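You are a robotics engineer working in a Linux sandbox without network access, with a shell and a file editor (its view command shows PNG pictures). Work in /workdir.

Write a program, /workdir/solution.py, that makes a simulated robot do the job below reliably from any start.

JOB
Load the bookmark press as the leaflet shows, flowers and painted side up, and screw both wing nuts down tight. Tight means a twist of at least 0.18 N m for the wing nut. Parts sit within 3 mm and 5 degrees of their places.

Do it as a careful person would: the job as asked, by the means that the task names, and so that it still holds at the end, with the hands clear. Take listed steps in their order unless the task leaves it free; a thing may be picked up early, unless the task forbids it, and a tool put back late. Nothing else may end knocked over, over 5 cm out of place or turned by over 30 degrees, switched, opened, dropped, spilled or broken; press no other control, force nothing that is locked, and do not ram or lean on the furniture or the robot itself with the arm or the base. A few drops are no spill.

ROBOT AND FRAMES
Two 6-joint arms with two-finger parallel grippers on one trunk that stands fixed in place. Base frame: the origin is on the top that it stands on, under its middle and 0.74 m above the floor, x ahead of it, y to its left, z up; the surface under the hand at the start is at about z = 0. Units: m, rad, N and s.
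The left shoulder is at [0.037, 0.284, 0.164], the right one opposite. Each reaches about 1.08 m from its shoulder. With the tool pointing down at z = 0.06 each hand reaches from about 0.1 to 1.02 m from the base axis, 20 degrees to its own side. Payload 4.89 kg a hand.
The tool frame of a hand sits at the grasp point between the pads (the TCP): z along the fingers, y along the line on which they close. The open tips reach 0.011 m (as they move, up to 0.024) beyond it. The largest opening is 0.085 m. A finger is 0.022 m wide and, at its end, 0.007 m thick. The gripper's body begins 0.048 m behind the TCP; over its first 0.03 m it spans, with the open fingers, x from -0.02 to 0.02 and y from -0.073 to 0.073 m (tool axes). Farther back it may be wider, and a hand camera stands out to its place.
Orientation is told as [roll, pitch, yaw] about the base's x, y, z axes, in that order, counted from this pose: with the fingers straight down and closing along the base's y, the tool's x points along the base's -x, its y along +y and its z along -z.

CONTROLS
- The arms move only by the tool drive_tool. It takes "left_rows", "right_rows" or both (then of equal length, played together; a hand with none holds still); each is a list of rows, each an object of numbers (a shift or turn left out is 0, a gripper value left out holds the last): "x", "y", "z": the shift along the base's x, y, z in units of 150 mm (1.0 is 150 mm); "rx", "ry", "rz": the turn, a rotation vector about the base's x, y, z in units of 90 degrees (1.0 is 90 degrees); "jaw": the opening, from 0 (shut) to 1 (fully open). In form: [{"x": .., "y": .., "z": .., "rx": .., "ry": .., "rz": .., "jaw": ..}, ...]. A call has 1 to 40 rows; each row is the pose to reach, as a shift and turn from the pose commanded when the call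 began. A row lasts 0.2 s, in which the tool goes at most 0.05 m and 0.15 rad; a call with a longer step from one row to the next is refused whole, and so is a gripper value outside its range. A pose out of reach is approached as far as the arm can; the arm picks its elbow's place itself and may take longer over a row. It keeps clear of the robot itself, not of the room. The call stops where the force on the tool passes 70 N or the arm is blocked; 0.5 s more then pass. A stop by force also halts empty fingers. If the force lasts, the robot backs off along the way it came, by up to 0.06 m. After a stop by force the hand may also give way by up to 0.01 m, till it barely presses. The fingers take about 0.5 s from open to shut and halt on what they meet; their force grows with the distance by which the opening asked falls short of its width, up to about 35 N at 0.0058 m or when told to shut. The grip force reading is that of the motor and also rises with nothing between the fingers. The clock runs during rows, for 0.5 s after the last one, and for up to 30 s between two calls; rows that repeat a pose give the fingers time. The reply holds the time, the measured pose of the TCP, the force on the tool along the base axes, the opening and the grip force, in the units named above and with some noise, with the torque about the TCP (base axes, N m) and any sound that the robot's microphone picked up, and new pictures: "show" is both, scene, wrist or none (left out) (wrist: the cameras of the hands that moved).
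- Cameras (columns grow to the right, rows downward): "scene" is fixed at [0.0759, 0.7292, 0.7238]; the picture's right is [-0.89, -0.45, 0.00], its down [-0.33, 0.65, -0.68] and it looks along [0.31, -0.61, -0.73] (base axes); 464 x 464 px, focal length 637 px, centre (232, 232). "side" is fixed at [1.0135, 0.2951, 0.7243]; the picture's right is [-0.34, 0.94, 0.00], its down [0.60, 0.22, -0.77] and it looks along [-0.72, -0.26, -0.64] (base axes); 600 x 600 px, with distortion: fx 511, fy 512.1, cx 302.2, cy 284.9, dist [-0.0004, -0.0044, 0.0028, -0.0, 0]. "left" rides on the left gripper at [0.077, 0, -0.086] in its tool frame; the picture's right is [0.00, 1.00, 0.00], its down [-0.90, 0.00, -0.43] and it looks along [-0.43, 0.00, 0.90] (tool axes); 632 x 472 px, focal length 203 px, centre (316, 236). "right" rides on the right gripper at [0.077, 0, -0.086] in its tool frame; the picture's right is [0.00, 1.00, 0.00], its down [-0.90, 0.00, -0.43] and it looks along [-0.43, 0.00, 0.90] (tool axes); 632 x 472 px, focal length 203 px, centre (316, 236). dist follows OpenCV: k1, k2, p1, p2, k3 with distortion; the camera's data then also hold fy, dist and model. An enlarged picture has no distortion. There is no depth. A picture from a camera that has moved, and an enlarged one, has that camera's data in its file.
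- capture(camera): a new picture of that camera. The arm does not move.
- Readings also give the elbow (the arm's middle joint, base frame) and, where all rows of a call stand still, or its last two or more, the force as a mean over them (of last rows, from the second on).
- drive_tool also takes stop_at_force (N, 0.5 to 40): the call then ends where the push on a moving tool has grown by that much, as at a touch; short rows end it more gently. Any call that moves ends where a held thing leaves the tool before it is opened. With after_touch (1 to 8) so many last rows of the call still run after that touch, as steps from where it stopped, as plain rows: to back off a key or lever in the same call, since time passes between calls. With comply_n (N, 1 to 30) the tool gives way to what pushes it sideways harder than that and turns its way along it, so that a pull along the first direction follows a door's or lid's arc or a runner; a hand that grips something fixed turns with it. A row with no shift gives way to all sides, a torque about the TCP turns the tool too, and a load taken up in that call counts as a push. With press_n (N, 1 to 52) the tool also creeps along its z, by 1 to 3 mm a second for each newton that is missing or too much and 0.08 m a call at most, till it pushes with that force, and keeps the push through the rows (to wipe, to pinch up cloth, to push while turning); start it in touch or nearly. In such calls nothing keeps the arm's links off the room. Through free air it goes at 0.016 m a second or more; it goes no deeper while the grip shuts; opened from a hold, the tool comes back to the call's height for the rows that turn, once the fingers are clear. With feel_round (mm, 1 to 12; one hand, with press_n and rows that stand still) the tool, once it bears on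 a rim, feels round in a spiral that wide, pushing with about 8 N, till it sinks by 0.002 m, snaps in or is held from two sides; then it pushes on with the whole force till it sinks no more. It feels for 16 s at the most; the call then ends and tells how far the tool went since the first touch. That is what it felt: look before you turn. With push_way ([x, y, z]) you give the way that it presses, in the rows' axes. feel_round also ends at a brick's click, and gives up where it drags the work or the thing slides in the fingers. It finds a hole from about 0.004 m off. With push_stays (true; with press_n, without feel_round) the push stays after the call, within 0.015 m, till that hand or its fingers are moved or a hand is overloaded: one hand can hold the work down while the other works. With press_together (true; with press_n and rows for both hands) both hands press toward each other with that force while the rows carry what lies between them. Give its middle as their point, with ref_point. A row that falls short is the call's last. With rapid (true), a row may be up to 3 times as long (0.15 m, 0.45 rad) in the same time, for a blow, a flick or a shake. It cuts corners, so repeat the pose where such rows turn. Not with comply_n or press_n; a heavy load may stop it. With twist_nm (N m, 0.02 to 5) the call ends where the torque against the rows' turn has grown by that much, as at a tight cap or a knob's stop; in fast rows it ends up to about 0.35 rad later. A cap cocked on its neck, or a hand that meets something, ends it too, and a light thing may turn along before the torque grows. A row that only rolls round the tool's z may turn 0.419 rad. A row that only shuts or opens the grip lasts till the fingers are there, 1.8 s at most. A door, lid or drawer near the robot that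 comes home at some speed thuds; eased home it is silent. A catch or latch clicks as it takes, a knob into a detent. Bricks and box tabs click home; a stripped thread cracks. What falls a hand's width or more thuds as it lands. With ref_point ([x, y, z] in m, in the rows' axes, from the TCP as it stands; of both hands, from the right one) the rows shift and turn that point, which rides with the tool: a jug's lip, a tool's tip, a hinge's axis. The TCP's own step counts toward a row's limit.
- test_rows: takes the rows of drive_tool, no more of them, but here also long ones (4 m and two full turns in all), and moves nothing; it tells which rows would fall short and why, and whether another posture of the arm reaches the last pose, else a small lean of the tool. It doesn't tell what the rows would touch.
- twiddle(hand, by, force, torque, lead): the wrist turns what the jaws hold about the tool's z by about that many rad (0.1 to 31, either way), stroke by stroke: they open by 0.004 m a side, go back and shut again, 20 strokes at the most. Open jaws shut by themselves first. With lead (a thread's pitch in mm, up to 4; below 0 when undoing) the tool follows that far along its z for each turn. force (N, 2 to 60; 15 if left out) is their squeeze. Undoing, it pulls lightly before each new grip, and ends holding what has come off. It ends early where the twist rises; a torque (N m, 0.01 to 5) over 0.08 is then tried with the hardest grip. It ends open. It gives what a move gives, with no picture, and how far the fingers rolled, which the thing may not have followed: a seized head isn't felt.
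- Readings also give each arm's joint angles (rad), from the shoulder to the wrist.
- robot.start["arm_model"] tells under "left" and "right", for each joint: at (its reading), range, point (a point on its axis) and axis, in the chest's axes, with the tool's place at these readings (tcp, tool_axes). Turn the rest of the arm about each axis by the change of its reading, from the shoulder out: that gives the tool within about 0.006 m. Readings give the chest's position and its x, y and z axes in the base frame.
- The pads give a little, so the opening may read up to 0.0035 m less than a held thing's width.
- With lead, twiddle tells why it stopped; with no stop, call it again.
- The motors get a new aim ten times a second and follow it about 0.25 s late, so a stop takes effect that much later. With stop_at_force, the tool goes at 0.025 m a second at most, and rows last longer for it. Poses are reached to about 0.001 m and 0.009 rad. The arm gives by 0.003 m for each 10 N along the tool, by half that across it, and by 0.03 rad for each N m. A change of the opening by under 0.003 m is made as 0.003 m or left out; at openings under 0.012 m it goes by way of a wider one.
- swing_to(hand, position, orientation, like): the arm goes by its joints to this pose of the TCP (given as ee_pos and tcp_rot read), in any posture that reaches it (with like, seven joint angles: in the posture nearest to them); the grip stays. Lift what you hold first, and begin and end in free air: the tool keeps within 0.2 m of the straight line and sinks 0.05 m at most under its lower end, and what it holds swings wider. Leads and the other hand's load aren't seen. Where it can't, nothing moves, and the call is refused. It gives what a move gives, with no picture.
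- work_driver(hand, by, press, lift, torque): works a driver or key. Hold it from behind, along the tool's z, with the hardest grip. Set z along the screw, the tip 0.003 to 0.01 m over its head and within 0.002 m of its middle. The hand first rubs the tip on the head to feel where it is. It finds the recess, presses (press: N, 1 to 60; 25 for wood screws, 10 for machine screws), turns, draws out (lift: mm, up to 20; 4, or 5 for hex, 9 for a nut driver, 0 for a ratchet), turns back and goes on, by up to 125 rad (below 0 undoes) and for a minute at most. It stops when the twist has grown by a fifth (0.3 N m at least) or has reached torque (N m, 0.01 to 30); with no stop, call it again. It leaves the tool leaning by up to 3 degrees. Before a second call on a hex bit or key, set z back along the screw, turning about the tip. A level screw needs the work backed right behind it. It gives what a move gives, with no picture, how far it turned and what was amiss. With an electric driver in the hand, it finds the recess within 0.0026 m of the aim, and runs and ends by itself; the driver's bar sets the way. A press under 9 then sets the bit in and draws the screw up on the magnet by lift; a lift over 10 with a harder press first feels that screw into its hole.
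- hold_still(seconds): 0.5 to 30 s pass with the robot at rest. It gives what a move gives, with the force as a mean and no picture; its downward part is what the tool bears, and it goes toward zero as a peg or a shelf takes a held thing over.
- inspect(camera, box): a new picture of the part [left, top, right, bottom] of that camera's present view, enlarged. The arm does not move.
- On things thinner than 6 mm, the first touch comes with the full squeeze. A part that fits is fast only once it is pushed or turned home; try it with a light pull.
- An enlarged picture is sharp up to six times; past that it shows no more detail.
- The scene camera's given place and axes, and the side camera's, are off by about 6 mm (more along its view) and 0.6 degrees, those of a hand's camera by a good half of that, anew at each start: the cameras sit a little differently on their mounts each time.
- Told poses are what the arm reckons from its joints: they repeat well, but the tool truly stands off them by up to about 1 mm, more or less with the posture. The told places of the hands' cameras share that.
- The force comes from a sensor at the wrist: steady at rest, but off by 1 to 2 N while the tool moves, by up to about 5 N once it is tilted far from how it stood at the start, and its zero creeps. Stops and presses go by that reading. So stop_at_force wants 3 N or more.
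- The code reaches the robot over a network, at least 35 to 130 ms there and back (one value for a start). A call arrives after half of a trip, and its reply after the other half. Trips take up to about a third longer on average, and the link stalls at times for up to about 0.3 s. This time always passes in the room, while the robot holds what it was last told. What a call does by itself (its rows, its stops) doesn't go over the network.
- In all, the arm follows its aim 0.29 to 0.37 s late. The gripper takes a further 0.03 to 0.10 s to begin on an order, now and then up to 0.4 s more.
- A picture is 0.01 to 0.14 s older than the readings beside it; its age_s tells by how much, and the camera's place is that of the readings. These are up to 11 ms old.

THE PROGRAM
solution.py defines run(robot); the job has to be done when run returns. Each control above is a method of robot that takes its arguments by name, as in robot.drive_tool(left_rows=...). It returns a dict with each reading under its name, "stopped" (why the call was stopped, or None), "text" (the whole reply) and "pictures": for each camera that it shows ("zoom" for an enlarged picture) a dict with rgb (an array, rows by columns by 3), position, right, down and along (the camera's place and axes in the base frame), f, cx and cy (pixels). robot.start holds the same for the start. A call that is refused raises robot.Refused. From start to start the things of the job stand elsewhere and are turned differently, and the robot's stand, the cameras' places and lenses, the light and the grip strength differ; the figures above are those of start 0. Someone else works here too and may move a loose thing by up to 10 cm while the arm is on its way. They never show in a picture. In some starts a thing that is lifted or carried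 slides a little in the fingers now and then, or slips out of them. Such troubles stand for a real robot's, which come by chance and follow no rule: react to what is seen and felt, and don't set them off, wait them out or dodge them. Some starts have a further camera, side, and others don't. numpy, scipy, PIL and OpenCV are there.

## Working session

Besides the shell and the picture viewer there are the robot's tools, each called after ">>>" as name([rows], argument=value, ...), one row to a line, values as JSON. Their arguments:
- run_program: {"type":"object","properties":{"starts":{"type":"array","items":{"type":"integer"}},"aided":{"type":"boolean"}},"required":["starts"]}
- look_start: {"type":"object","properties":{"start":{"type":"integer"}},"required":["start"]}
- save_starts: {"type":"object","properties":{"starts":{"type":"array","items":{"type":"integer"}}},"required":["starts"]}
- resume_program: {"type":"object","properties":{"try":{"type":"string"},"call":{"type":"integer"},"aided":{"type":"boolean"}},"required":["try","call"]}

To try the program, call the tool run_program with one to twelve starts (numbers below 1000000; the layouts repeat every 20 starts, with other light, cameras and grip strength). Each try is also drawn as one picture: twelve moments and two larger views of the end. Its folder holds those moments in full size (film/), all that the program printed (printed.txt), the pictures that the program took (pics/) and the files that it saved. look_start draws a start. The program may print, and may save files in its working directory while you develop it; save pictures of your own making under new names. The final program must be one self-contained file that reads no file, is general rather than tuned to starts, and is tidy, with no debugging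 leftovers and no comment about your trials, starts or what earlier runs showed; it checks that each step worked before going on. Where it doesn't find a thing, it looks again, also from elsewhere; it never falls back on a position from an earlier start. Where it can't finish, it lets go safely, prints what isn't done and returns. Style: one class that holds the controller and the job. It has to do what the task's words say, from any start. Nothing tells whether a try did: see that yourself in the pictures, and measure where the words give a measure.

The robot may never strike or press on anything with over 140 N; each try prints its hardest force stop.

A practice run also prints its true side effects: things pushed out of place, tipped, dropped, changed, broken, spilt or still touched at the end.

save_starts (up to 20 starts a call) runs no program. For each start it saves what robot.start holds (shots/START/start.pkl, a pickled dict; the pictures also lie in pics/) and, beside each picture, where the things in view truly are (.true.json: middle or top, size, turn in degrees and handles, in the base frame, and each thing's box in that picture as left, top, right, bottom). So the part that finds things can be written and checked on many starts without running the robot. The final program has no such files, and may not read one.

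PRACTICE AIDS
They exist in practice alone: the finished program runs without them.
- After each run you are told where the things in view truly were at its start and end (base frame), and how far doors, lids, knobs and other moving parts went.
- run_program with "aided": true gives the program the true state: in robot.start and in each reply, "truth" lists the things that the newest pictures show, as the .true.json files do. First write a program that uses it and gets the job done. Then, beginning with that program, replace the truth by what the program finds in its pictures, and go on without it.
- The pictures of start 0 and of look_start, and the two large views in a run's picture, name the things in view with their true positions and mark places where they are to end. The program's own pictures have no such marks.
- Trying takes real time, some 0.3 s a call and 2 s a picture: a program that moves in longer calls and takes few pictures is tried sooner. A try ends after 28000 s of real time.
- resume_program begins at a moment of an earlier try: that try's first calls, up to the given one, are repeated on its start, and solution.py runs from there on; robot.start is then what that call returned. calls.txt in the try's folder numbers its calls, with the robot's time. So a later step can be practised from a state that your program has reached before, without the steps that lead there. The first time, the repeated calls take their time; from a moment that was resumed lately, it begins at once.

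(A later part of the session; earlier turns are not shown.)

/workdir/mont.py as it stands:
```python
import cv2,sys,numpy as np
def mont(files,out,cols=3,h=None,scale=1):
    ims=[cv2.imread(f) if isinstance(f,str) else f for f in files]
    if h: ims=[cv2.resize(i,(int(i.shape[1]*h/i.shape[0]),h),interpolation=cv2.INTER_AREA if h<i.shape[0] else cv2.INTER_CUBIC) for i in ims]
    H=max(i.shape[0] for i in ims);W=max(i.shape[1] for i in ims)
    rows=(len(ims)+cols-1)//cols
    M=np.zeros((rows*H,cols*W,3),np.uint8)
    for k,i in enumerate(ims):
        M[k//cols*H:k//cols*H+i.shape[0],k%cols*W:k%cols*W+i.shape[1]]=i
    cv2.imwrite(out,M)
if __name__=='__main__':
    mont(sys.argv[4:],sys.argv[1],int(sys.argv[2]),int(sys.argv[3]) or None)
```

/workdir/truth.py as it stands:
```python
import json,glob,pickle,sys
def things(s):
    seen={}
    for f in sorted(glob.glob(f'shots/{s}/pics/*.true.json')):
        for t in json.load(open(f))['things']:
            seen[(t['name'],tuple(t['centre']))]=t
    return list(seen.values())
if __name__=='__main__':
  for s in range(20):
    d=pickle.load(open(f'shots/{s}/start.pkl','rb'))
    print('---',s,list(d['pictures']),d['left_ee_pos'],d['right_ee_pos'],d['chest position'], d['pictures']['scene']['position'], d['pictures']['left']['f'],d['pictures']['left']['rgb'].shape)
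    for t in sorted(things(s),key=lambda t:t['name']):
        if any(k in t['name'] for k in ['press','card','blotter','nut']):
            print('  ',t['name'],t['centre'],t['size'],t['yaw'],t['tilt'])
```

>>> resume_program(try="012_start0", call=286, aided=true)

```text
start 0: the program ran to its end; ended at 413 s after 51 calls; force stops 0; side effects: none; picture: runs/015_start0/film.png
truly, at the start (base frame, m): bookmark press base middle [0.322, 0.044, 0.031], turned 18.0 degrees; corrugated card middle [0.337, 0.252, 0.021], turned -7.0 degrees; pansy blotter middle [0.345, -0.341, 0.022], turned -2.0 degrees; corrugated card middle [0.349, -0.257, 0.021], turned -2.0 degrees; daisy blotter middle [0.358, 0.419, 0.022], turned -7.0 degrees; corrugated card middle [0.348, 0.335, 0.021], turned -7.0 degrees; painted press board middle [0.352, -0.173, 0.025], turned -2.0 degrees; wing nut middle [0.48, 0.139, 0.007], turned -33.0 degrees; wing nut middle [0.472, -0.039, 0.007], turned -117.0 degrees; bookmark press leaflet middle [0.614, 0.014, 0.133], turned -91.0 degrees; blotter rest board middle [0.316, -0.256, 0.01], turned -92.0 degrees; card rest board middle [0.315, 0.34, 0.01], turned -97.0 degrees; brush washer plug middle [0.824, 0.2, 0.06], turned 90.0 degrees; bud vase middle [0.85, 0.0, 0.067], turned 0.0 degrees; lantern base middle [0.632, -0.36, -0.163], turned -90.0 degrees; paint tube middle [0.94, -0.07, 0.064], turned 80.0 degrees
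truly, at the end (base frame, m): bookmark press base middle [0.386, 0.144, 0.031], turned -81.0 degrees; corrugated card middle [0.387, 0.143, 0.022], turned -81.0 degrees; pansy blotter middle [0.387, 0.143, 0.026], turned -81.0 degrees; corrugated card middle [0.387, 0.144, 0.04], turned -81.0 degrees; daisy blotter middle [0.387, 0.143, 0.035], turned -81.0 degrees; corrugated card middle [0.387, 0.143, 0.031], turned -81.0 degrees; painted press board middle [0.388, 0.144, 0.048], turned -81.0 degrees; wing nut middle [0.399, 0.066, 0.063], turned -126.0 degrees; wing nut middle [0.472, -0.039, 0.007], turned -117.0 degrees; bookmark press leaflet middle [0.614, 0.014, 0.133], turned -91.0 degrees; blotter rest board middle [0.316, -0.256, 0.01], turned -92.0 degrees; card rest board middle [0.328, 0.37, 0.01], turned -92.0 degrees
 []
NUTS [([0.398, 0.068, 0.063], 57.0, 0, [0.054, 0.072])] [([0.323, 0.046, 0.031], 16.0)] [[0.042, 0.054]]
3 0.0895 0.871 0.23 [-5.2, 3.1, 18.3] 0.0032 []
4 0.0895 0.752 0.28 [-5.5, 3.2, 21.3] 0.0036 []
5 0.0894 0.632 0.37 [-2.5, 4.7, 20.5] 0.0036 []
NUTS [([0.398, 0.068, 0.063], 37.0, 0, [0.054, 0.072])] [([0.323, 0.047, 0.031], 16.0)] [[0.042, 0.054]]
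6 0.0894 0.515 0.42 [-1.4, 1.6, 20.1] 0.0036 []
7 0.0893 0.401 0.52 [-2.6, 4.7, 19.9] 0.0036 []
8 0.0893 0.283 0.55 [-1.1, 1.8, 20.3] 0.0036 []
NUTS [([0.398, 0.068, 0.063], 18.0, 0, [0.054, 0.072])] [([0.323, 0.047, 0.031], 16.0)] [[0.042, 0.054]]
9 0.0894 0.161 0.6 [-0.6, 1.1, 16.3] 0.004 []
10 0.0884 0.036 0.53 [-0.4, 1.7, 19.6] 0.0036 []
11 0.0877 -0.082 0.42 [-1.7, 0.5, 19.2] 0.0036 []
NUTS [([0.399, 0.068, 0.063], -3.0, 0, [0.054, 0.072])] [([0.321, 0.068, 0.031], 0.0)] [[0.042, 0.054]]
12 0.0877 -0.199 0.47 [0.9, 1.1, 18.2] 0.0036 []
13 0.0872 -0.318 0.61 [-1.2, 1.2, 19.6] 0.004 []
14 0.0866 -0.442 0.59 [0.1, 0.8, 18.0] 0.0044 []
NUTS [([0.4, 0.068, 0.063], -23.0, 0, [0.054, 0.072])] [([0.325, 0.091, 0.031], -18.0)] [[0.042, 0.054]]
15 0.086 -0.56 0.43 [-4.3, -0.7, 18.9] 0.0036 []
16 0.0859 -0.682 0.55 [-1.7, 0.6, 19.6] 0.004 []
17 0.0857 -0.801 0.5 [-1.0, -0.5, 20.2] 0.004 []
NUTS [([0.399, 0.067, 0.063], -44.0, 0, [0.054, 0.072])] [([0.336, 0.113, 0.031], -36.0)] [[0.042, 0.054]]
18 0.0857 -0.923 0.55 [-2.0, -0.4, 22.3] 0.004 []
19 0.0857 -1.037 0.68 [-2.0, 0.7, 18.6] 0.0044 []
20 0.0857 -1.154 0.74 [-2.0, 0.9, 21.4] 0.0052 []
NUTS [([0.399, 0.068, 0.063], -61.0, 0, [0.054, 0.072])] [([0.345, 0.124, 0.031], -46.0)] [[0.042, 0.054]]
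21 0.0857 -1.274 0.81 [-1.4, 0.7, 18.7] 0.0056 []
22 0.0857 -1.389 0.85 [-2.1, 1.4, 21.5] 0.006 []
23 0.0857 -1.511 0.92 [-0.6, -1.8, 17.9] 0.0072 []
NUTS [([0.399, 0.068, 0.063], -76.0, 0, [0.054, 0.072])] [([0.346, 0.124, 0.031], -47.0)] [[0.042, 0.054]]
24 0.0857 -1.625 0.93 [-1.0, -2.2, 20.5] 0.0084 []
25 0.0858 -1.749 0.99 [-0.7, -2.8, 20.7] 0.01 []
26 0.0858 -1.861 1.03 [-0.7, -2.0, 20.3] 0.0112 []
NUTS [([0.399, 0.068, 0.063], -87.0, 0, [0.054, 0.072])] [([0.346, 0.125, 0.031], -47.0)] [[0.042, 0.054]]
27 0.0857 -1.988 1.06 [-3.3, -3.1, 21.6] 0.0124 []
28 0.0856 -2.112 0.81 [-4.2, 0.8, 19.7] 0.012 []
29 0.0856 -2.232 0.83 [-4.3, -0.1, 19.6] 0.012 []
NUTS [([0.399, 0.068, 0.063], -107.0, 0, [0.054, 0.072])] [([0.362, 0.137, 0.031], -61.0)] [[0.042, 0.054]]
NUTS [([0.399, 0.066, 0.063], -126.0, 0, [0.054, 0.072])] [([0.386, 0.144, 0.031], -81.0)] [[0.042, 0.054]]
```

```bash
cd /workdir; for r in 002 005 006 007 008 009 015; do echo $r $(ls runs/${r}_start0/pics | grep zoom.png | tr '\n' ' '); done; cat runs/015_start0/pics/*zoom.json; cat shots/0/pics/000_left.json; python3 -c "
import pickle
for s in range(20):
    d=pickle.load(open(f'shots/{s}/start.pkl','rb'))
    print(s,[(k,v) for k,v in d['pictures']['left'].items() if k not in('rgb','position','right','down','along')])
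print(d.keys())
print(d['arm_model'])
"
```

```text
002 004_zoom.png 008_zoom.png 009_zoom.png 010_zoom.png 011_zoom.png 015_zoom.png 019_zoom.png 020_zoom.png 023_zoom.png 024_zoom.png
005 122_zoom.png 129_zoom.png 138_zoom.png 147_zoom.png 151_zoom.png 158_zoom.png 166_zoom.png
006 126_zoom.png 133_zoom.png 140_zoom.png 144_zoom.png 147_zoom.png 151_zoom.png 154_zoom.png 157_zoom.png 160_zoom.png 163_zoom.png
007 130_zoom.png 136_zoom.png 141_zoom.png 144_zoom.png 147_zoom.png 150_zoom.png 153_zoom.png 157_zoom.png 160_zoom.png
008 130_zoom.png 136_zoom.png 141_zoom.png 144_zoom.png 147_zoom.png 150_zoom.png 153_zoom.png 157_zoom.png 160_zoom.png
009 172_zoom.png 175_zoom.png 185_zoom.png 190_zoom.png
015 344_zoom.png
{"position": [0.3812, -0.0069, 0.1756], "right": [-0.9739, 0.2266, 0.0148], "down": [0.2109, 0.8788, 0.428], "along": [0.084, 0.42, -0.9037], "f": 1198.9, "cx": 316.0, "cy": 41.3, "age_s": 0.039}{"position": [0.4448, 0.2049, 0.3785], "right": [-0.0003, 1.0, -0.0006], "down": [0.9032, 0.0005, 0.4292], "along": [0.4292, -0.0005, -0.9032], "f": 203.2, "cx": 316.0, "cy": 236.0, "age_s": 0.046}0 [('f', 203.2), ('cx', 316.0), ('cy', 236.0), ('age_s', 0.046)]
1 [('f', 203.2), ('cx', 316.0), ('cy', 236.0), ('age_s', 0.025)]
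2 [('f', 203.2), ('cx', 316.0), ('cy', 236.0), ('age_s', 0.045)]
3 [('f', 203.2), ('cx', 316.0), ('cy', 236.0), ('age_s', 0.048)]
4 [('f', 203.2), ('cx', 316.0), ('cy', 236.0), ('age_s', 0.107)]
5 [('f', 203.2), ('cx', 316.0), ('cy', 236.0), ('age_s', 0.03)]
6 [('f', 203.2), ('cx', 316.0), ('cy', 236.0), ('age_s', 0.033)]
7 [('f', 203.2), ('cx', 316.0), ('cy', 236.0), ('age_s', 0.083)]
8 [('f', 203.2), ('cx', 316.0), ('cy', 236.0), ('age_s', 0.043)]
9 [('f', 203.2), ('cx', 316.0), ('cy', 236.0), ('age_s', 0.048)]
10 [('f', 203.2), ('cx', 316.0), ('cy', 236.0), ('age_s', 0.124)]
11 [('f', 203.2), ('cx', 316.0), ('cy', 236.0), ('age_s', 0.039)]
12 [('f', 203.2), ('cx', 316.0), ('cy', 236.0), ('age_s', 0.043)]
13 [('f', 203.2), ('cx', 316.0), ('cy', 236.0), ('age_s', 0.03)]
14 [('f', 203.2), ('cx', 316.0), ('cy', 236.0), ('age_s', 0.037)]
15 [('f', 203.2), ('cx', 316.0), ('cy', 236.0), ('age_s', 0.08)]
16 [('f', 203.2), ('cx', 316.0), ('cy', 236.0), ('age_s', 0.027)]
17 [('f', 203.2), ('cx', 316.0), ('cy', 236.0), ('age_s', 0.112)]
18 [('f', 203.2), ('cx', 316.0), ('cy', 236.0), ('age_s', 0.121)]
19 [('f', 203.2), ('cx', 316.0), ('cy', 236.0), ('age_s', 0.041)]
dict_keys(['stopped', 'text', 'clock', 'left_ee_pos', 'left_tcp_rot', 'left_ft_force', 'left_moment', 'left_grip_width', 'left_grasp_force', 'left_joint angles', 'left_elbow', 'right_ee_pos', 'right_tcp_rot', 'right_ft_force', 'right_moment', 'right_grip_width', 'right_grasp_force', 'right_joint angles', 'right_elbow', 'chest position', 'chest axes', 'pictures', 'arm_model'])
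{'left': {'at': [0.48398, 0.36373, 0.0, 1.39277, 1.75667, 1.57062, 0.48381], 'range': [[-2.96706, 2.96706], [-1.65806, 1.95477], [0.0, 0.0], [0.03491, 2.86234], [-1.15192, 4.76475], [-2.96706, 2.96706], [-3.05433, 3.05433]], 'point': [[0.06, 0.42, 0.0], [-0.0042, 0.2979, 0.0], [-0.0042, 0.2979, 0.0], [0.1905, 0.3435, 0.3972], [0.5316, 0.1642, 0.3249], [0.4725, 0.0518, 0.3249], [0.561, 0.0052, 0.2249]], 'axis': [[0.0, 0.0, -1.0], [0.4653, 0.8851, 0.0], [0.0, 0.0, 0.0], [0.4653, 0.8851, 0.0], [-0.4653, -0.8851, 0.0], [0.8851, -0.4653, 0.0002], [0.0, 0.0003, 1.0]], 'slides': [False, False, False, False, False, False, False], 'tcp': [0.561, 0.0052, 0.0828], 'tool_axes': [[-1.0, 0.0002, 0.0], [0.0002, 1.0, -0.0003], [0.0, -0.0003, -1.0]]}, 'right': {'at': [-0.56653, -0.03159, 0.0, 1.65422, 1.62385, 1.57045, -0.56601], 'range': [[-2.96706, 2.96706], [-1.65806, 1.95477], [0.0, 0.0], [0.03491, 2.86234], [-1.15192, 4.76475], [-2.96706, 2.96706], [-3.05433, 3.05433]], 'point': [[0.06, -0.42, 0.0], [0.1341, -0.3036, 0.0], [0.1341, -0.3036, 0.0], [0.0525, -0.4069, 0.4248], [0.3828, -0.617, 0.4045], [0.4509, -0.5098, 0.4045], [0.5354, -0.5635, 0.3046]], 'axis': [[0.0, 0.0, 1.0], [0.5367, 0.8438, 0.0], [0.0, 0.0, 0.0], [0.5367, 0.8438, 0.0], [-0.5367, -0.8438, 0.0], [-0.8438, 0.5367, -0.0011], [0.0012, -0.0003, -1.0]], 'slides': [False, False, False, False, False, False, False], 'tcp': [0.5356, -0.5636, 0.1626], 'tool_axes': [[-1.0, 0.0006, -0.0012], [0.0006, 1.0, -0.0003], [0.0012, -0.0003, -1.0]]}}
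```

```bash
cd /workdir; python3 mont.py v/a1.png 4 300 runs/002_start0/pics/{004,008,009,010,011,015,019,020,023,024}_zoom.png runs/008_start0/pics/{130,136}_zoom.png runs/009_start0/pics/{172,175,185}_zoom.png runs/015_start0/pics/344_zoom.png
```

```text
(no output)
```

View /workdir/v/a1.png

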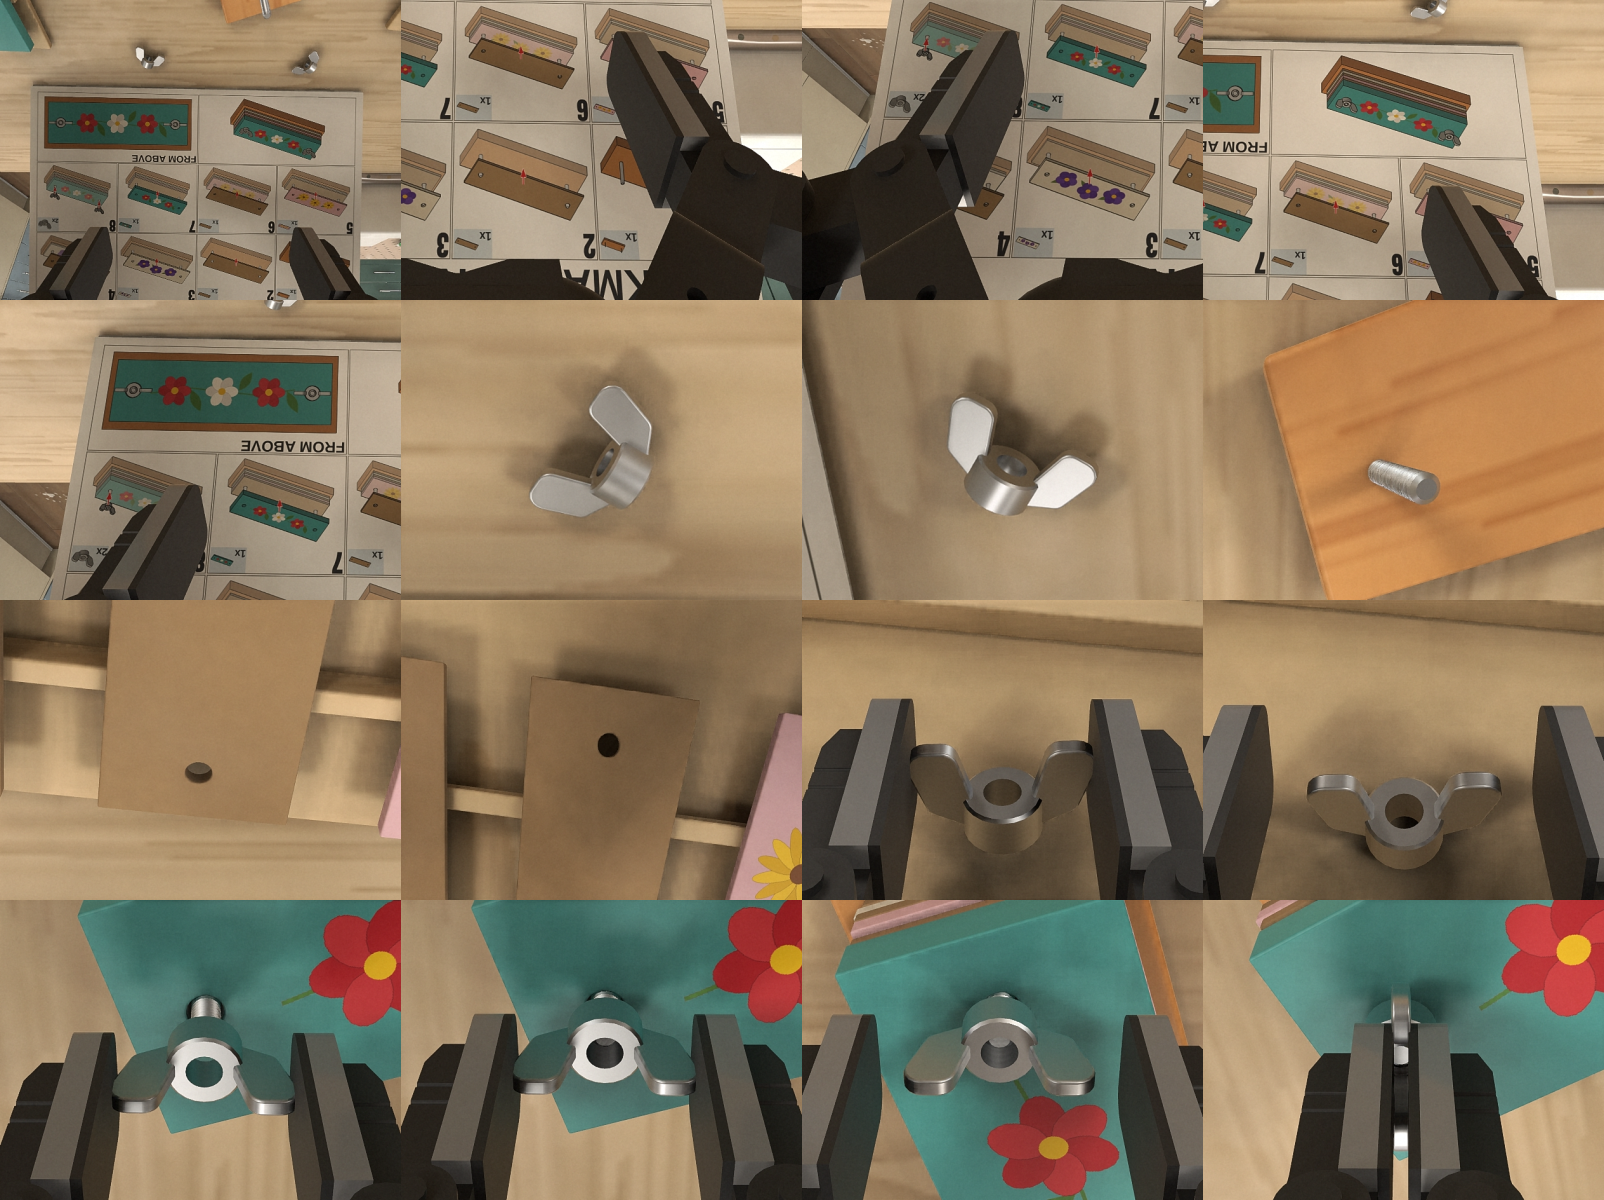

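```bash
cd /workdir; cat > m0.py <<'EOF'
import numpy as np, cv2, pickle, time
from scipy.spatial.transform import Rotation
HANDS=('left','right'); SIDE={'left':1,'right':-1}
DOWN=np.diag([-1.,1.,-1.]); DEG=np.pi/180
def rot(v): return cv2.Rodrigues(np.asarray(v,float))[0]
def unrot(R): return Rotation.from_matrix(R).as_rotvec()
def wrap(a): return (a+np.pi)%(2*np.pi)-np.pi
def frame(p=(0,0,0),R=np.eye(3)):
    T=np.eye(4); T[:3,:3]=R; T[:3,3]=p; return T
def apply(T,X): return np.asarray(X,float)@T[:3,:3].T+T[:3,3]
def tool_at(p,yaw=0.,pitch=0.): return frame(p,rot([0,0,yaw])@rot([0,pitch,0])@DOWN)
def shifted(T,d): return frame(T[:3,3]+d,T[:3,:3])
def tip(w): return -0.0329+np.sqrt(0.05715**2-(w/2-0.0054)**2)
def lean_yaw(R):
    z=-R[:,2]; s=np.hypot(z[0],z[1])
    lean=np.array([-z[1],z[0],0])*np.arctan2(s,z[2])/max(s,1e-12)
    F=rot(-lean)@R@DOWN
    return lean,np.arctan2(F[1,0],F[0,0])
def things(r):
    T={}
    for t in r.get('truth',[]): T.setdefault(t['name'],[]).append(t)
    return T
class M:
    def __init__(s,robot):
        s.robot=robot; s.now=robot.start
        s.arm=robot.start.get('arm_model') or pickle.load(open('/workdir/shots/0/start.pkl','rb'))['arm_model']
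        if 'left_ee_pos' not in s.now: s.call('hold_still',seconds=0.5)
        s.chest=np.array(s.now['chest position'])
    def call(s,name,**k):
        r=getattr(s.robot,name)(**k)
        if 'left_ee_pos' in r: s.now=r
        return r
    def pose(s,h): return frame(s.now[h+'_ee_pos'],Rotation.from_euler('xyz',s.now[h+'_tcp_rot']).as_matrix()@DOWN)
    def notes(s,r=None): return [l for l in (r or s.now)['text'].split('\n') if not l.startswith(('left_','right_','chest','clock'))]
    def forward(s,h,q):
        m=s.arm[h]; T=frame(s.chest); P=[];A=[]
        for c,a,d in zip(np.array(m['point']),np.array(m['axis']),q-np.array(m['at'])):
            P.append(apply(T,c)); A.append(T[:3,:3]@a); Q=rot(a*d); T=T@frame(c-Q@c,Q)
        return T@frame(m['tcp'],np.array(m['tool_axes']).T),np.array(P),np.array(A)
    def solve(s,h,q,G):
        for i in range(30):
            T,P,A=s.forward(h,q)
            e=np.r_[G[:3,3]-T[:3,3],unrot(G[:3,:3]@T[:3,:3].T)]
            if np.linalg.norm(e)<1e-3:
                lo,hi=np.array(s.arm[h]['range']).T
                return q if np.all(((q>lo+0.03)&(q<hi-0.03))|(lo==hi)) else None
            J=np.vstack([np.cross(A,T[:3,3]-P).T,A.T])
            dq=J.T@np.linalg.solve(J@J.T+1e-5*np.eye(6),e)
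            q=q+dq*min(1,0.3/np.abs(dq).max())
        return None
    @staticmethod
    def between(A,B,extra=0,step=0.04):
        (la,ya),(lb,yb)=lean_yaw(A[:3,:3]),lean_yaw(B[:3,:3])
        turn=wrap(yb-ya); turn-=extra*2*np.pi*np.sign(turn); d=B[:3,3]-A[:3,3]
        n=max(1,int(np.ceil(max(np.linalg.norm(d)/step,(abs(turn)+np.linalg.norm(lb-la))/0.14))))
        return [frame(A[:3,3]+d*t,rot(la+(lb-la)*t)@rot([0,0,ya+turn*t])@DOWN) for t in np.arange(1,n+1)/n]
    def route(s,h,goals,step=0.04):
        for extra in (0,1):
            q=np.array(s.now[h+'_joint angles']); path=[s.pose(h)]
            for i,G in enumerate(goals): path+=s.between(path[-1],G,extra*(i==0),step)
            for T in path[1:]:
                q=s.solve(h,q,T)
                if q is None: break
            else: return path[1:]
        return None
    def rows(s,h,path,jaw=None,A=None):
        A=s.pose(h) if A is None else A; out=[]
        for T in path:
            v=np.r_[(T[:3,3]-A[:3,3])/0.15,unrot(T[:3,:3]@A[:3,:3].T)/(np.pi/2)]
            row=dict(zip(('x','y','z','rx','ry','rz'),map(float,v)))
            if jaw is not None: row['jaw']=float(min(1,jaw/0.085))
            out.append(row)
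        return out
    def go(s,h,*goals,jaw=None,step=0.04,hold=0,**k):
        path=s.route(h,goals,step)
        if path is None: print('NO ROUTE',h,goals[-1][:3,3]); return None
        path+=[path[-1]]*hold
        A=s.pose(h)
        for i in range(0,len(path),40):
            r=s.call('drive_tool',**{h+'_rows':s.rows(h,path[i:i+40],jaw,A)},**k)
            A=path[min(i+39,len(path)-1)]
            if r['stopped']: break
        return r
EOF
python3 - <<'EOF'
import truth,json
L=[]
for s in range(20):
    T=truth.things(s)
    b=[t for t in T if t['name']=='bookmark press base'][0]; lf=[t for t in T if 'leaflet' in t['name']][0]
    for t in T:
        if t['name']=='wing nut': L.append((s,t['centre'],t['yaw'],t['tilt'])); print(s,t['centre'],t['yaw'],t['tilt'],'base',b['centre'][:2],b['yaw'],'foot',round(lf['centre'][0]-0.0965,3),lf['centre'][1])
open('nuts20.py','w').write('NUTS='+repr(L)+'\n')
EOF
cat m0.py nuts20.py > solution.py; cat >> solution.py <<'EOF'
def run(robot):
    m=M(robot)
    for h in HANDS:
        m.go(h,shifted(m.pose(h),[0,0,0.36-m.pose(h)[2,3]]),tool_at([0.38,0.33*SIDE[h],0.45]),jaw=0.044)
        print(m.pose(h).round(3),m.notes())
    for h,o in (HANDS,HANDS[::-1]):
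        m.go(h,tool_at([0.36,0.15*SIDE[h],0.25]))
        for s,c,yaw,tilt in NUTS:
            near=c[1]*SIDE[h]>0
            if c[0]>0.3 and abs(c[1])<0.25: continue
            out=''
            for flip in (0,1):
                for pitch in (0,-20,20,35,50):
                    psi=(yaw+90+180*flip)*DEG
                    G=tool_at([0,0,0],psi,pitch*DEG); G[:3,3]=np.array(c)-G[:3,2]*0.017
                    H=shifted(G,[0,0,0.08])
                    path=m.route(h,[H,G])
                    if path is None: out+=' L'; continue
                    path=path[::-1][::2][::-1]
                    r=m.call('test_rows',**{h+'_rows':m.rows(h,path)})
                    bad=[v for k,v in r.items() if 'short' in k]
                    out+=' x' if bad else ' +'
                    if bad and s==1 and flip==0 and pitch==0: print(r)
                out+=' |'
            print(h,'near' if near else 'far ',s,c,yaw,out)
        m.go(h,tool_at([0.38,0.33*SIDE[h],0.45]))
EOF
```

```text
0 [0.48, 0.139, 0.007] -33.0 90 base [0.322, 0.044] 18.0 foot 0.517 0.014
0 [0.472, -0.039, 0.007] -117.0 90 base [0.322, 0.044] 18.0 foot 0.517 0.014
1 [0.102, 0.225, 0.007] -131.0 90 base [0.302, 0.061] -112.0 foot 0.466 0.036
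1 [0.37, -0.081, 0.007] 98.0 90 base [0.302, 0.061] -112.0 foot 0.466 0.036
2 [0.396, 0.192, 0.007] -10.0 90 base [0.371, 0.034] 104.0 foot 0.511 0.044
2 [0.193, -0.153, 0.007] -105.0 90 base [0.371, 0.034] 104.0 foot 0.511 0.044
3 [0.171, 0.272, 0.016] -18.0 90 base [0.352, 0.046] 134.0 foot 0.513 0.073
3 [0.162, -0.167, 0.016] -58.0 90 base [0.352, 0.046] 134.0 foot 0.513 0.073
4 [0.171, 0.224, 0.007] 10.0 90 base [0.368, 0.092] -54.0 foot 0.51 0.05
4 [0.163, -0.176, 0.007] -170.0 90 base [0.368, 0.092] -54.0 foot 0.51 0.05
5 [0.384, 0.487, 0.007] 83.0 90 base [0.29, 0.061] 159.0 foot 0.519 0.008
5 [0.219, -0.128, 0.011] 8.0 55 base [0.29, 0.061] 159.0 foot 0.519 0.008
6 [0.182, 0.004, 0.007] -53.0 90 base [0.324, -0.051] 126.0 foot 0.472 -0.049
6 [0.142, -0.227, 0.007] -46.0 90 base [0.324, -0.051] 126.0 foot 0.472 -0.049
7 [0.24, 0.141, 0.015] 166.0 118 base [0.32, -0.042] 108.0 foot 0.51 -0.07
7 [0.315, -0.179, 0.007] -7.0 90 base [0.32, -0.042] 108.0 foot 0.51 -0.07
8 [0.361, 0.004, 0.007] -10.0 90 base [0.261, -0.128] -155.0 foot 0.471 -0.1
8 [0.196, -0.42, 0.016] -82.0 90 base [0.261, -0.128] -155.0 foot 0.471 -0.1
9 [0.115, 0.159, 0.007] 87.0 90 base [0.27, -0.071] -2.0 foot 0.461 -0.05
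9 [0.386, -0.481, 0.007] -144.0 90 base [0.27, -0.071] -2.0 foot 0.461 -0.05
10 [0.266, 0.159, 0.007] -109.0 90 base [0.354, 0.027] -56.0 foot 0.515 0.075
10 [0.164, -0.162, 0.007] 48.0 90 base [0.354, 0.027] -56.0 foot 0.515 0.075
11 [0.461, 0.115, 0.007] -151.0 90 base [0.329, -0.005] -142.0 foot 0.51 0.0
11 [0.231, -0.36, 0.016] 126.0 90 base [0.329, -0.005] -142.0 foot 0.51 0.0
12 [0.256, 0.118, 0.007] 113.0 90 base [0.363, 0.03] -86.0 foot 0.512 0.078
12 [0.194, -0.157, 0.007] 83.0 90 base [0.363, 0.03] -86.0 foot 0.512 0.078
13 [0.172, 0.196, 0.007] 88.0 90 base [0.332, 0.079] -82.0 foot 0.514 0.044
13 [0.239, -0.349, 0.016] 21.0 90 base [0.332, 0.079] -82.0 foot 0.514 0.044
14 [0.195, 0.397, 0.016] 29.0 90 base [0.275, -0.003] 23.0 foot 0.468 -0.002
14 [0.119, -0.14, 0.007] 66.0 90 base [0.275, -0.003] 23.0 foot 0.468 -0.002
15 [0.423, 0.473, 0.007] -22.0 90 base [0.273, 0.019] 37.0 foot 0.5 0.019
15 [0.213, -0.34, 0.016] -10.0 90 base [0.273, 0.019] 37.0 foot 0.5 0.019
16 [0.168, 0.342, 0.016] -74.0 90 base [0.294, 0.111] 143.0 foot 0.47 0.098
16 [0.111, -0.112, 0.016] -52.0 90 base [0.294, 0.111] 143.0 foot 0.47 0.098
17 [0.246, 0.078, 0.007] 12.0 90 base [0.355, 0.067] -75.0 foot 0.512 0.025
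17 [0.164, -0.041, 0.007] 6.0 90 base [0.355, 0.067] -75.0 foot 0.512 0.025
18 [0.12, 0.19, 0.007] 161.0 90 base [0.317, 0.001] 125.0 foot 0.468 -0.04
18 [0.115, -0.17, 0.007] 121.0 90 base [0.317, 0.001] 125.0 foot 0.468 -0.04
19 [0.181, 0.081, 0.007] 163.0 90 base [0.339, -0.045] -64.0 foot 0.512 -0.011
19 [0.374, -0.514, 0.007] 86.0 90 base [0.339, -0.045] -64.0 foot 0.512 -0.011
```

>>> run_program(starts=[0], aided=true)

```text
start 0: the program ran to its end; ended at 70 s after 509 calls; force stops 0; side effects: none; picture: runs/016_start0/film.png
truly, at the start (base frame, m): bookmark press base middle [0.322, 0.044, 0.031], turned 18.0 degrees; corrugated card middle [0.337, 0.252, 0.021], turned -7.0 degrees; pansy blotter middle [0.345, -0.341, 0.022], turned -2.0 degrees; corrugated card middle [0.349, -0.257, 0.021], turned -2.0 degrees; daisy blotter middle [0.358, 0.419, 0.022], turned -7.0 degrees; corrugated card middle [0.348, 0.335, 0.021], turned -7.0 degrees; painted press board middle [0.352, -0.173, 0.025], turned -2.0 degrees; wing nut middle [0.48, 0.139, 0.007], turned -33.0 degrees; wing nut middle [0.472, -0.039, 0.007], turned -117.0 degrees; bookmark press leaflet middle [0.614, 0.014, 0.133], turned -91.0 degrees; blotter rest board middle [0.316, -0.256, 0.01], turned -92.0 degrees; card rest board middle [0.315, 0.34, 0.01], turned -97.0 degrees; brush washer plug middle [0.824, 0.2, 0.06], turned 90.0 degrees; bud vase middle [0.85, 0.0, 0.067], turned 0.0 degrees; lantern base middle [0.632, -0.36, -0.163], turned -90.0 degrees; paint tube middle [0.94, -0.07, 0.064], turned 80.0 degrees
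truly, at the end (base frame, m): bookmark press base middle [0.322, 0.044, 0.031], turned 18.0 degrees; corrugated card middle [0.337, 0.252, 0.021], turned -7.0 degrees; pansy blotter middle [0.345, -0.341, 0.022], turned -2.0 degrees; corrugated card middle [0.349, -0.257, 0.021], turned -2.0 degrees; daisy blotter middle [0.358, 0.419, 0.022], turned -7.0 degrees; corrugated card middle [0.348, 0.335, 0.021], turned -7.0 degrees; painted press board middle [0.352, -0.173, 0.025], turned -2.0 degrees; wing nut middle [0.48, 0.139, 0.007], turned -33.0 degrees; wing nut middle [0.472, -0.039, 0.007], turned -117.0 degrees; card rest board middle [0.315, 0.34, 0.01], turned -97.0 degrees
: 'bookmark press leaflet', 'centre': [0.614, 0.014, 0.133], 'size': [0.42, 0.193, 0.265], 'yaw': -91.0, 'tilt': 0, 'foot_top_z': [0.0, 0.265]}, {'name': 'card rest board', 'centre': [0.315, 0.34, 0.01], 'size': [0.24, 0.28, 0.019], 'yaw': -97.0, 'tilt': 0, 'foot_top_z': [0.0, 0.019]}], 'pictures': {}}
right far  1 [0.102, 0.225, 0.007] -131.0  x x x x x | x x x x x |
right near 2 [0.193, -0.153, 0.007] -105.0  + + + + + | + + + + + |
right far  3 [0.171, 0.272, 0.016] -18.0  x x x x L | L L L L L |
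right near 3 [0.162, -0.167, 0.016] -58.0  + L + + + | L L L L L |
right far  4 [0.171, 0.224, 0.007] 10.0  x + x x x | x x x + + |
right near 4 [0.163, -0.176, 0.007] -170.0  + + L L L | + L + + + |
right far  5 [0.384, 0.487, 0.007] 83.0  L L L L L | L L L L L |
right near 5 [0.219, -0.128, 0.011] 8.0  + + + + + | + + + L L |
right far  6 [0.182, 0.004, 0.007] -53.0  + + + + + | x x x x x |
right near 6 [0.142, -0.227, 0.007] -46.0  L L + + + | L + L L L |
right far  7 [0.24, 0.141, 0.015] 166.0  + + + + + | + + + + + |
right near 8 [0.196, -0.42, 0.016] -82.0  L L x + + | L x L L L |
right far  9 [0.115, 0.159, 0.007] 87.0  x + x x x | x x + + + |
right near 9 [0.386, -0.481, 0.007] -144.0  + + + + + | + + + L L |
right far  10 [0.266, 0.159, 0.007] -109.0  + + + + + | + + + x x |
right near 10 [0.164, -0.162, 0.007] 48.0  + + + + x | + + + + + |
right near 11 [0.231, -0.36, 0.016] 126.0  L + L L L | L L + + + |
right far  12 [0.256, 0.118, 0.007] 113.0  x x x x x | + + + + + |
right near 12 [0.194, -0.157, 0.007] 83.0  + + + + + | + + + + + |
right far  13 [0.172, 0.196, 0.007] 88.0  x + x x x | x x + + + |
right near 13 [0.239, -0.349, 0.016] 21.0  L x L L + | L L x x x |
right far  14 [0.195, 0.397, 0.016] 29.0  x + L L L | x L + + + |
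right near 14 [0.119, -0.14, 0.007] 66.0  + + + + x | + + + + + |
right far  15 [0.423, 0.473, 0.007] -22.0  L + L L L | L L + + L |
right near 15 [0.213, -0.34, 0.016] -10.0  L x x + + | L x x L L |
right far  16 [0.168, 0.342, 0.016] -74.0  x x x + + | x x x x x |
right near 16 [0.111, -0.112, 0.016] -52.0  + x + + + | x x x L L |
right far  17 [0.246, 0.078, 0.007] 12.0  + + + + + | + + + + + |
right near 17 [0.164, -0.041, 0.007] 6.0  + + + + + | + + + x L |
right far  18 [0.12, 0.19, 0.007] 161.0  L L L L L | x x x x x |
right near 18 [0.115, -0.17, 0.007] 121.0  x x L L L | + L + + + |
right far  19 [0.181, 0.081, 0.007] 163.0  + + + + + | + + + + + |
right near 19 [0.374, -0.514, 0.007] 86.0  x x L L L | + L + + + |
```

```bash
cd /workdir; cut -c1-700 runs/016_start0/printed.txt | head -60
```

```text
[[-1.     0.     0.004  0.38 ]
 [ 0.     1.    -0.003  0.33 ]
 [-0.004 -0.003 -1.     0.45 ]
 [ 0.     0.     0.     1.   ]] ["left joints allow a turn about the tool's z of: [2.793, -3.142]"]
[[-1.    -0.     0.004  0.379]
 [ 0.     1.     0.002 -0.33 ]
 [-0.004  0.002 -1.     0.45 ]
 [ 0.     0.     0.     1.   ]] ["right joints allow a turn about the tool's z of: [3.142, -2.793]"]
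left near 1 [0.102, 0.225, 0.007] -131.0  L L + + + | L L L L L |
left far  2 [0.193, -0.153, 0.007] -105.0  + + + + + | x x x x x |
left near 3 [0.171, 0.272, 0.016] -18.0  L + L L L | L L + + + |
left far  3 [0.162, -0.167, 0.016] -58.0  x x + + + | + + x x x |
left near 4 [0.171, 0.224, 0.007] 10.0  x + L L L | x L + + + |
left far  4 [0.163, -0.176, 0.007] -170.0  + + x x x | + x + + + |
left near 5 [0.384, 0.487, 0.007] 83.0  + + x L L | + x + + + |
left far  5 [0.219, -0.128, 0.011] 8.0  + + + + + | + + + + + |
left near 6 [0.182, 0.004, 0.007] -53.0  + + + + + | + + + + x |
left far  6 [0.142, -0.227, 0.007] -46.0  x x x x + | x x x x x |
left near 7 [0.24, 0.141, 0.015] 166.0  + + + + + | + + + x x |
left far  8 [0.196, -0.42, 0.016] -82.0  x x + + + | x + x x x |
left near 9 [0.115, 0.159, 0.007] 87.0  x x x x x | + x + + + |
left far  9 [0.386, -0.481, 0.007] -144.0  L + L L L | L L x x L |
left near 10 [0.266, 0.159, 0.007] -109.0  + x + + + | x L x L L |
left far  10 [0.164, -0.162, 0.007] 48.0  x x x x x | x + x x + |
left far  11 [0.231, -0.36, 0.016] 126.0  + + x x x | + x + + + |
left near 12 [0.256, 0.118, 0.007] 113.0  + + + + + | + + + + + |
left far  12 [0.194, -0.157, 0.007] 83.0  x x x x x | + + + + + |
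left near 13 [0.172, 0.196, 0.007] 88.0  x x L L L | x L + + + |
left far  13 [0.239, -0.349, 0.016] 21.0  L L L L L | + + x L L |
left near 14 [0.195, 0.397, 0.016] 29.0  L L L L L | L L L + + |
left far  14 [0.119, -0.14, 0.007] 66.0  x x x x x | + x x x + |
left near 15 [0.423, 0.473, 0.007] -22.0  + + + + + | + + + + + |
left far  15 [0.213, -0.34, 0.016] -10.0  x x x x x | x x x L L |
left near 16 [0.168, 0.342, 0.016] -74.0  L L x x x | L x L L L |
left far  16 [0.111, -0.112, 0.016] -52.0  + x + + + | + + x x x |
left near 17 [0.246, 0.078, 0.007] 12.0  + + + L L | + + + + + |
left far  17 [0.164, -0.041, 0.007] 6.0  + + + + + | + + + + x |
left near 18 [0.12, 0.19, 0.007] 161.0  x L + + + | x + L L L |
left far  18 [0.115, -0.17, 0.007] 121.0  x + x x x | x x x + + |
left near 19 [0.181, 0.081, 0.007] 163.0  + + + + + | + + + x L |
left far  19 [0.374, -0.514, 0.007] 86.0  L L L L L | L L L L L |
{'stopped': None, 'text': 'right hand would fall short: row 6, 7, 8 (row 6: the arm would meet the other arm; short by 0.066 m and 0.087 rad; no clear posture reaches the last pose from here)', 'right hand would fall short': 'row 6, 7, 8 (row 6: the arm would meet the other arm; short by 0.066 m and 0.087 rad; no clear posture reaches the last pose from here)', 'truth': [{'name': 'bookmark press base', 'centre': [0.322, 0.044, 0.031], 'size': [0.2, 0.07, 0.063], 'yaw': 18.0, 'tilt': 0, 'foot_top_z': [0.0, 0.063]}, {'name': 'corrugated card', 'centre': [0.337, 0.252, 0.021], 'size': [0.19, 0.056, 0.004], 'yaw': -7.0, 'tilt': 0, 'foot_top_z': [0.019, 0.023]}, {'name': 'pansy blotter', 'centre'
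right far  1 [0.102, 0.225, 0.007] -131.0  x x x x x | x x x x x |
right near 2 [0.193, -0.153, 0.007] -105.0  + + + + + | + + + + + |
right far  3 [0.171, 0.272, 0.016] -18.0  x x x x L | L L L L L |
right near 3 [0.162, -0.167, 0.016] -58.0  + L + + + | L L L L L |
right far  4 [0.171, 0.224, 0.007] 10.0  x + x x x | x x x + + |
right near 4 [0.163, -0.176, 0.007] -170.0  + + L L L | + L + + + |
right far  5 [0.384, 0.487, 0.007] 83.0  L L L L L | L L L L L |
right near 5 [0.219, -0.128, 0.011] 8.0  + + + + + | + + + L L |
right far  6 [0.182, 0.004, 0.007] -53.0  + + + + + | x x x x x |
right near 6 [0.142, -0.227, 0.007] -46.0  L L + + + | L + L L L |
right far  7 [0.24, 0.141, 0.015] 166.0  + + + + + | + + + + + |
right near 8 [0.196, -0.42, 0.016] -82.0  L L x + + | L x L L L |
right far  9 [0.115, 0.159, 0.007] 87.0  x + x x x | x x + + + |
right near 9 [0.386, -0.481, 0.007] -144.0  + + + + + | + + + L L |
right far  10 [0.266, 0.159, 0.007] -109.0  + + + + + | + + + x x |
right near 10 [0.164, -0.162, 0.007] 48.0  + + + + x | + + + + + |
right near 11 [0.231, -0.36, 0.016] 126.0  L + L L L | L L + + + |
right far  12 [0.256, 0.118, 0.007] 113.0  x x x x x | + + + + + |
```

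```bash
cd /workdir; cat m0.py > solution.py; cat >> solution.py <<'EOF'
def proj(pic,X):
    d=np.asarray(X,float)-pic['position']; z=d@pic['along']
    return np.array([pic['cx']+pic['f']*(d@pic['right'])/z,pic['cy']+pic['f']*(d@pic['down'])/z])
def run(robot):
    m=M(robot); data=[]; known={}
    def note(r):
        for t in r.get('truth',[]): known[(t['name'],tuple(t['centre']))]=t
    note(robot.start)
    def keep(h,pic,r,tag):
        note(r); data.append(dict(hand=h,pic=pic,tag=tag,tool=m.pose(h),jaw=m.now[h+'_grip_width'],truth=r.get('truth')))
    def zoom(h,pic,X,half,tag):
        u=proj(pic,X)
        if not(10<u[0]<622 and 10<u[1]<462): return
        u=np.clip(u,[half*4/3+1,half+1],[631-half*4/3,471-half])
        r=m.call('inspect',camera=h,box=[int(u[0]-half*4/3),int(u[1]-half),int(u[0]+half*4/3),int(u[1]+half)])
        keep(h,r['pictures']['zoom'],r,tag)
    def both(goals):
        P={h:m.route(h,goals[h]) for h in HANDS}
        n=max(map(len,P.values()))+1
        return m.call('drive_tool',**{h+'_rows':m.rows(h,P[h]+[P[h][-1]]*(n-len(P[h])),0.085) for h in HANDS},show='wrist')
    first=True
    for z,yaw in ((0.24,0),(0.24,110),(0.24,-110),(0.12,-110),(0.12,0),(0.12,110)):
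        G={}
        for h in HANDS:
            p=m.pose(h)[:3,3]; G[h]=[]
            if first: G[h]=[tool_at([p[0],p[1],max(p[2],0.33)]),tool_at([0.40,0.28*SIDE[h],0.33])]
            if (z,yaw)==(0.24,-110): G[h]=[tool_at([0.36,0.28*SIDE[h],z],0)]
            G[h].append(tool_at([0.36,0.28*SIDE[h],z],yaw*DEG*SIDE[h]))
        first=False
        r=both(G); print(z,yaw,r['stopped'],m.notes(r),r['left_tcp_rot'],r['right_tcp_rot'])
        for h in HANDS:
            keep(h,r['pictures'][h],r,'survey')
        for h in HANDS:
            if z>0.2:
                for t in list(known.values()):
                    if t['name']=='wing nut' and t['centre'][1]*SIDE[h]>0: zoom(h,r['pictures'][h],t['centre'],39,'nut')
    m.go('right',tool_at([0.38,-0.33,0.45]))
    b=[t for t in known.values() if t['name']=='bookmark press base'][0]
    r=m.go('left',tool_at([0.36,0.28,0.2]),tool_at([0.36,0.0,0.24]),hold=1,show='wrist'); keep('left',r['pictures']['left'],r,'mid')
    yaw=wrap(2*b['yaw']*DEG)/2
    r=m.go('left',tool_at(b['centre'][:2]+[0.13],yaw),hold=1,show='wrist'); keep('left',r['pictures']['left'],r,'press')
    for s in (-1,1): zoom('left',r['pictures']['left'],np.array(b['centre'])+[s*0.078*np.cos(yaw),s*0.078*np.sin(yaw),0.015],45,'bolt')
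    pickle.dump(dict(data=data,known=list(known.values())),open('survey.pkl','wb'))
EOF
```

```text
(no output)
```

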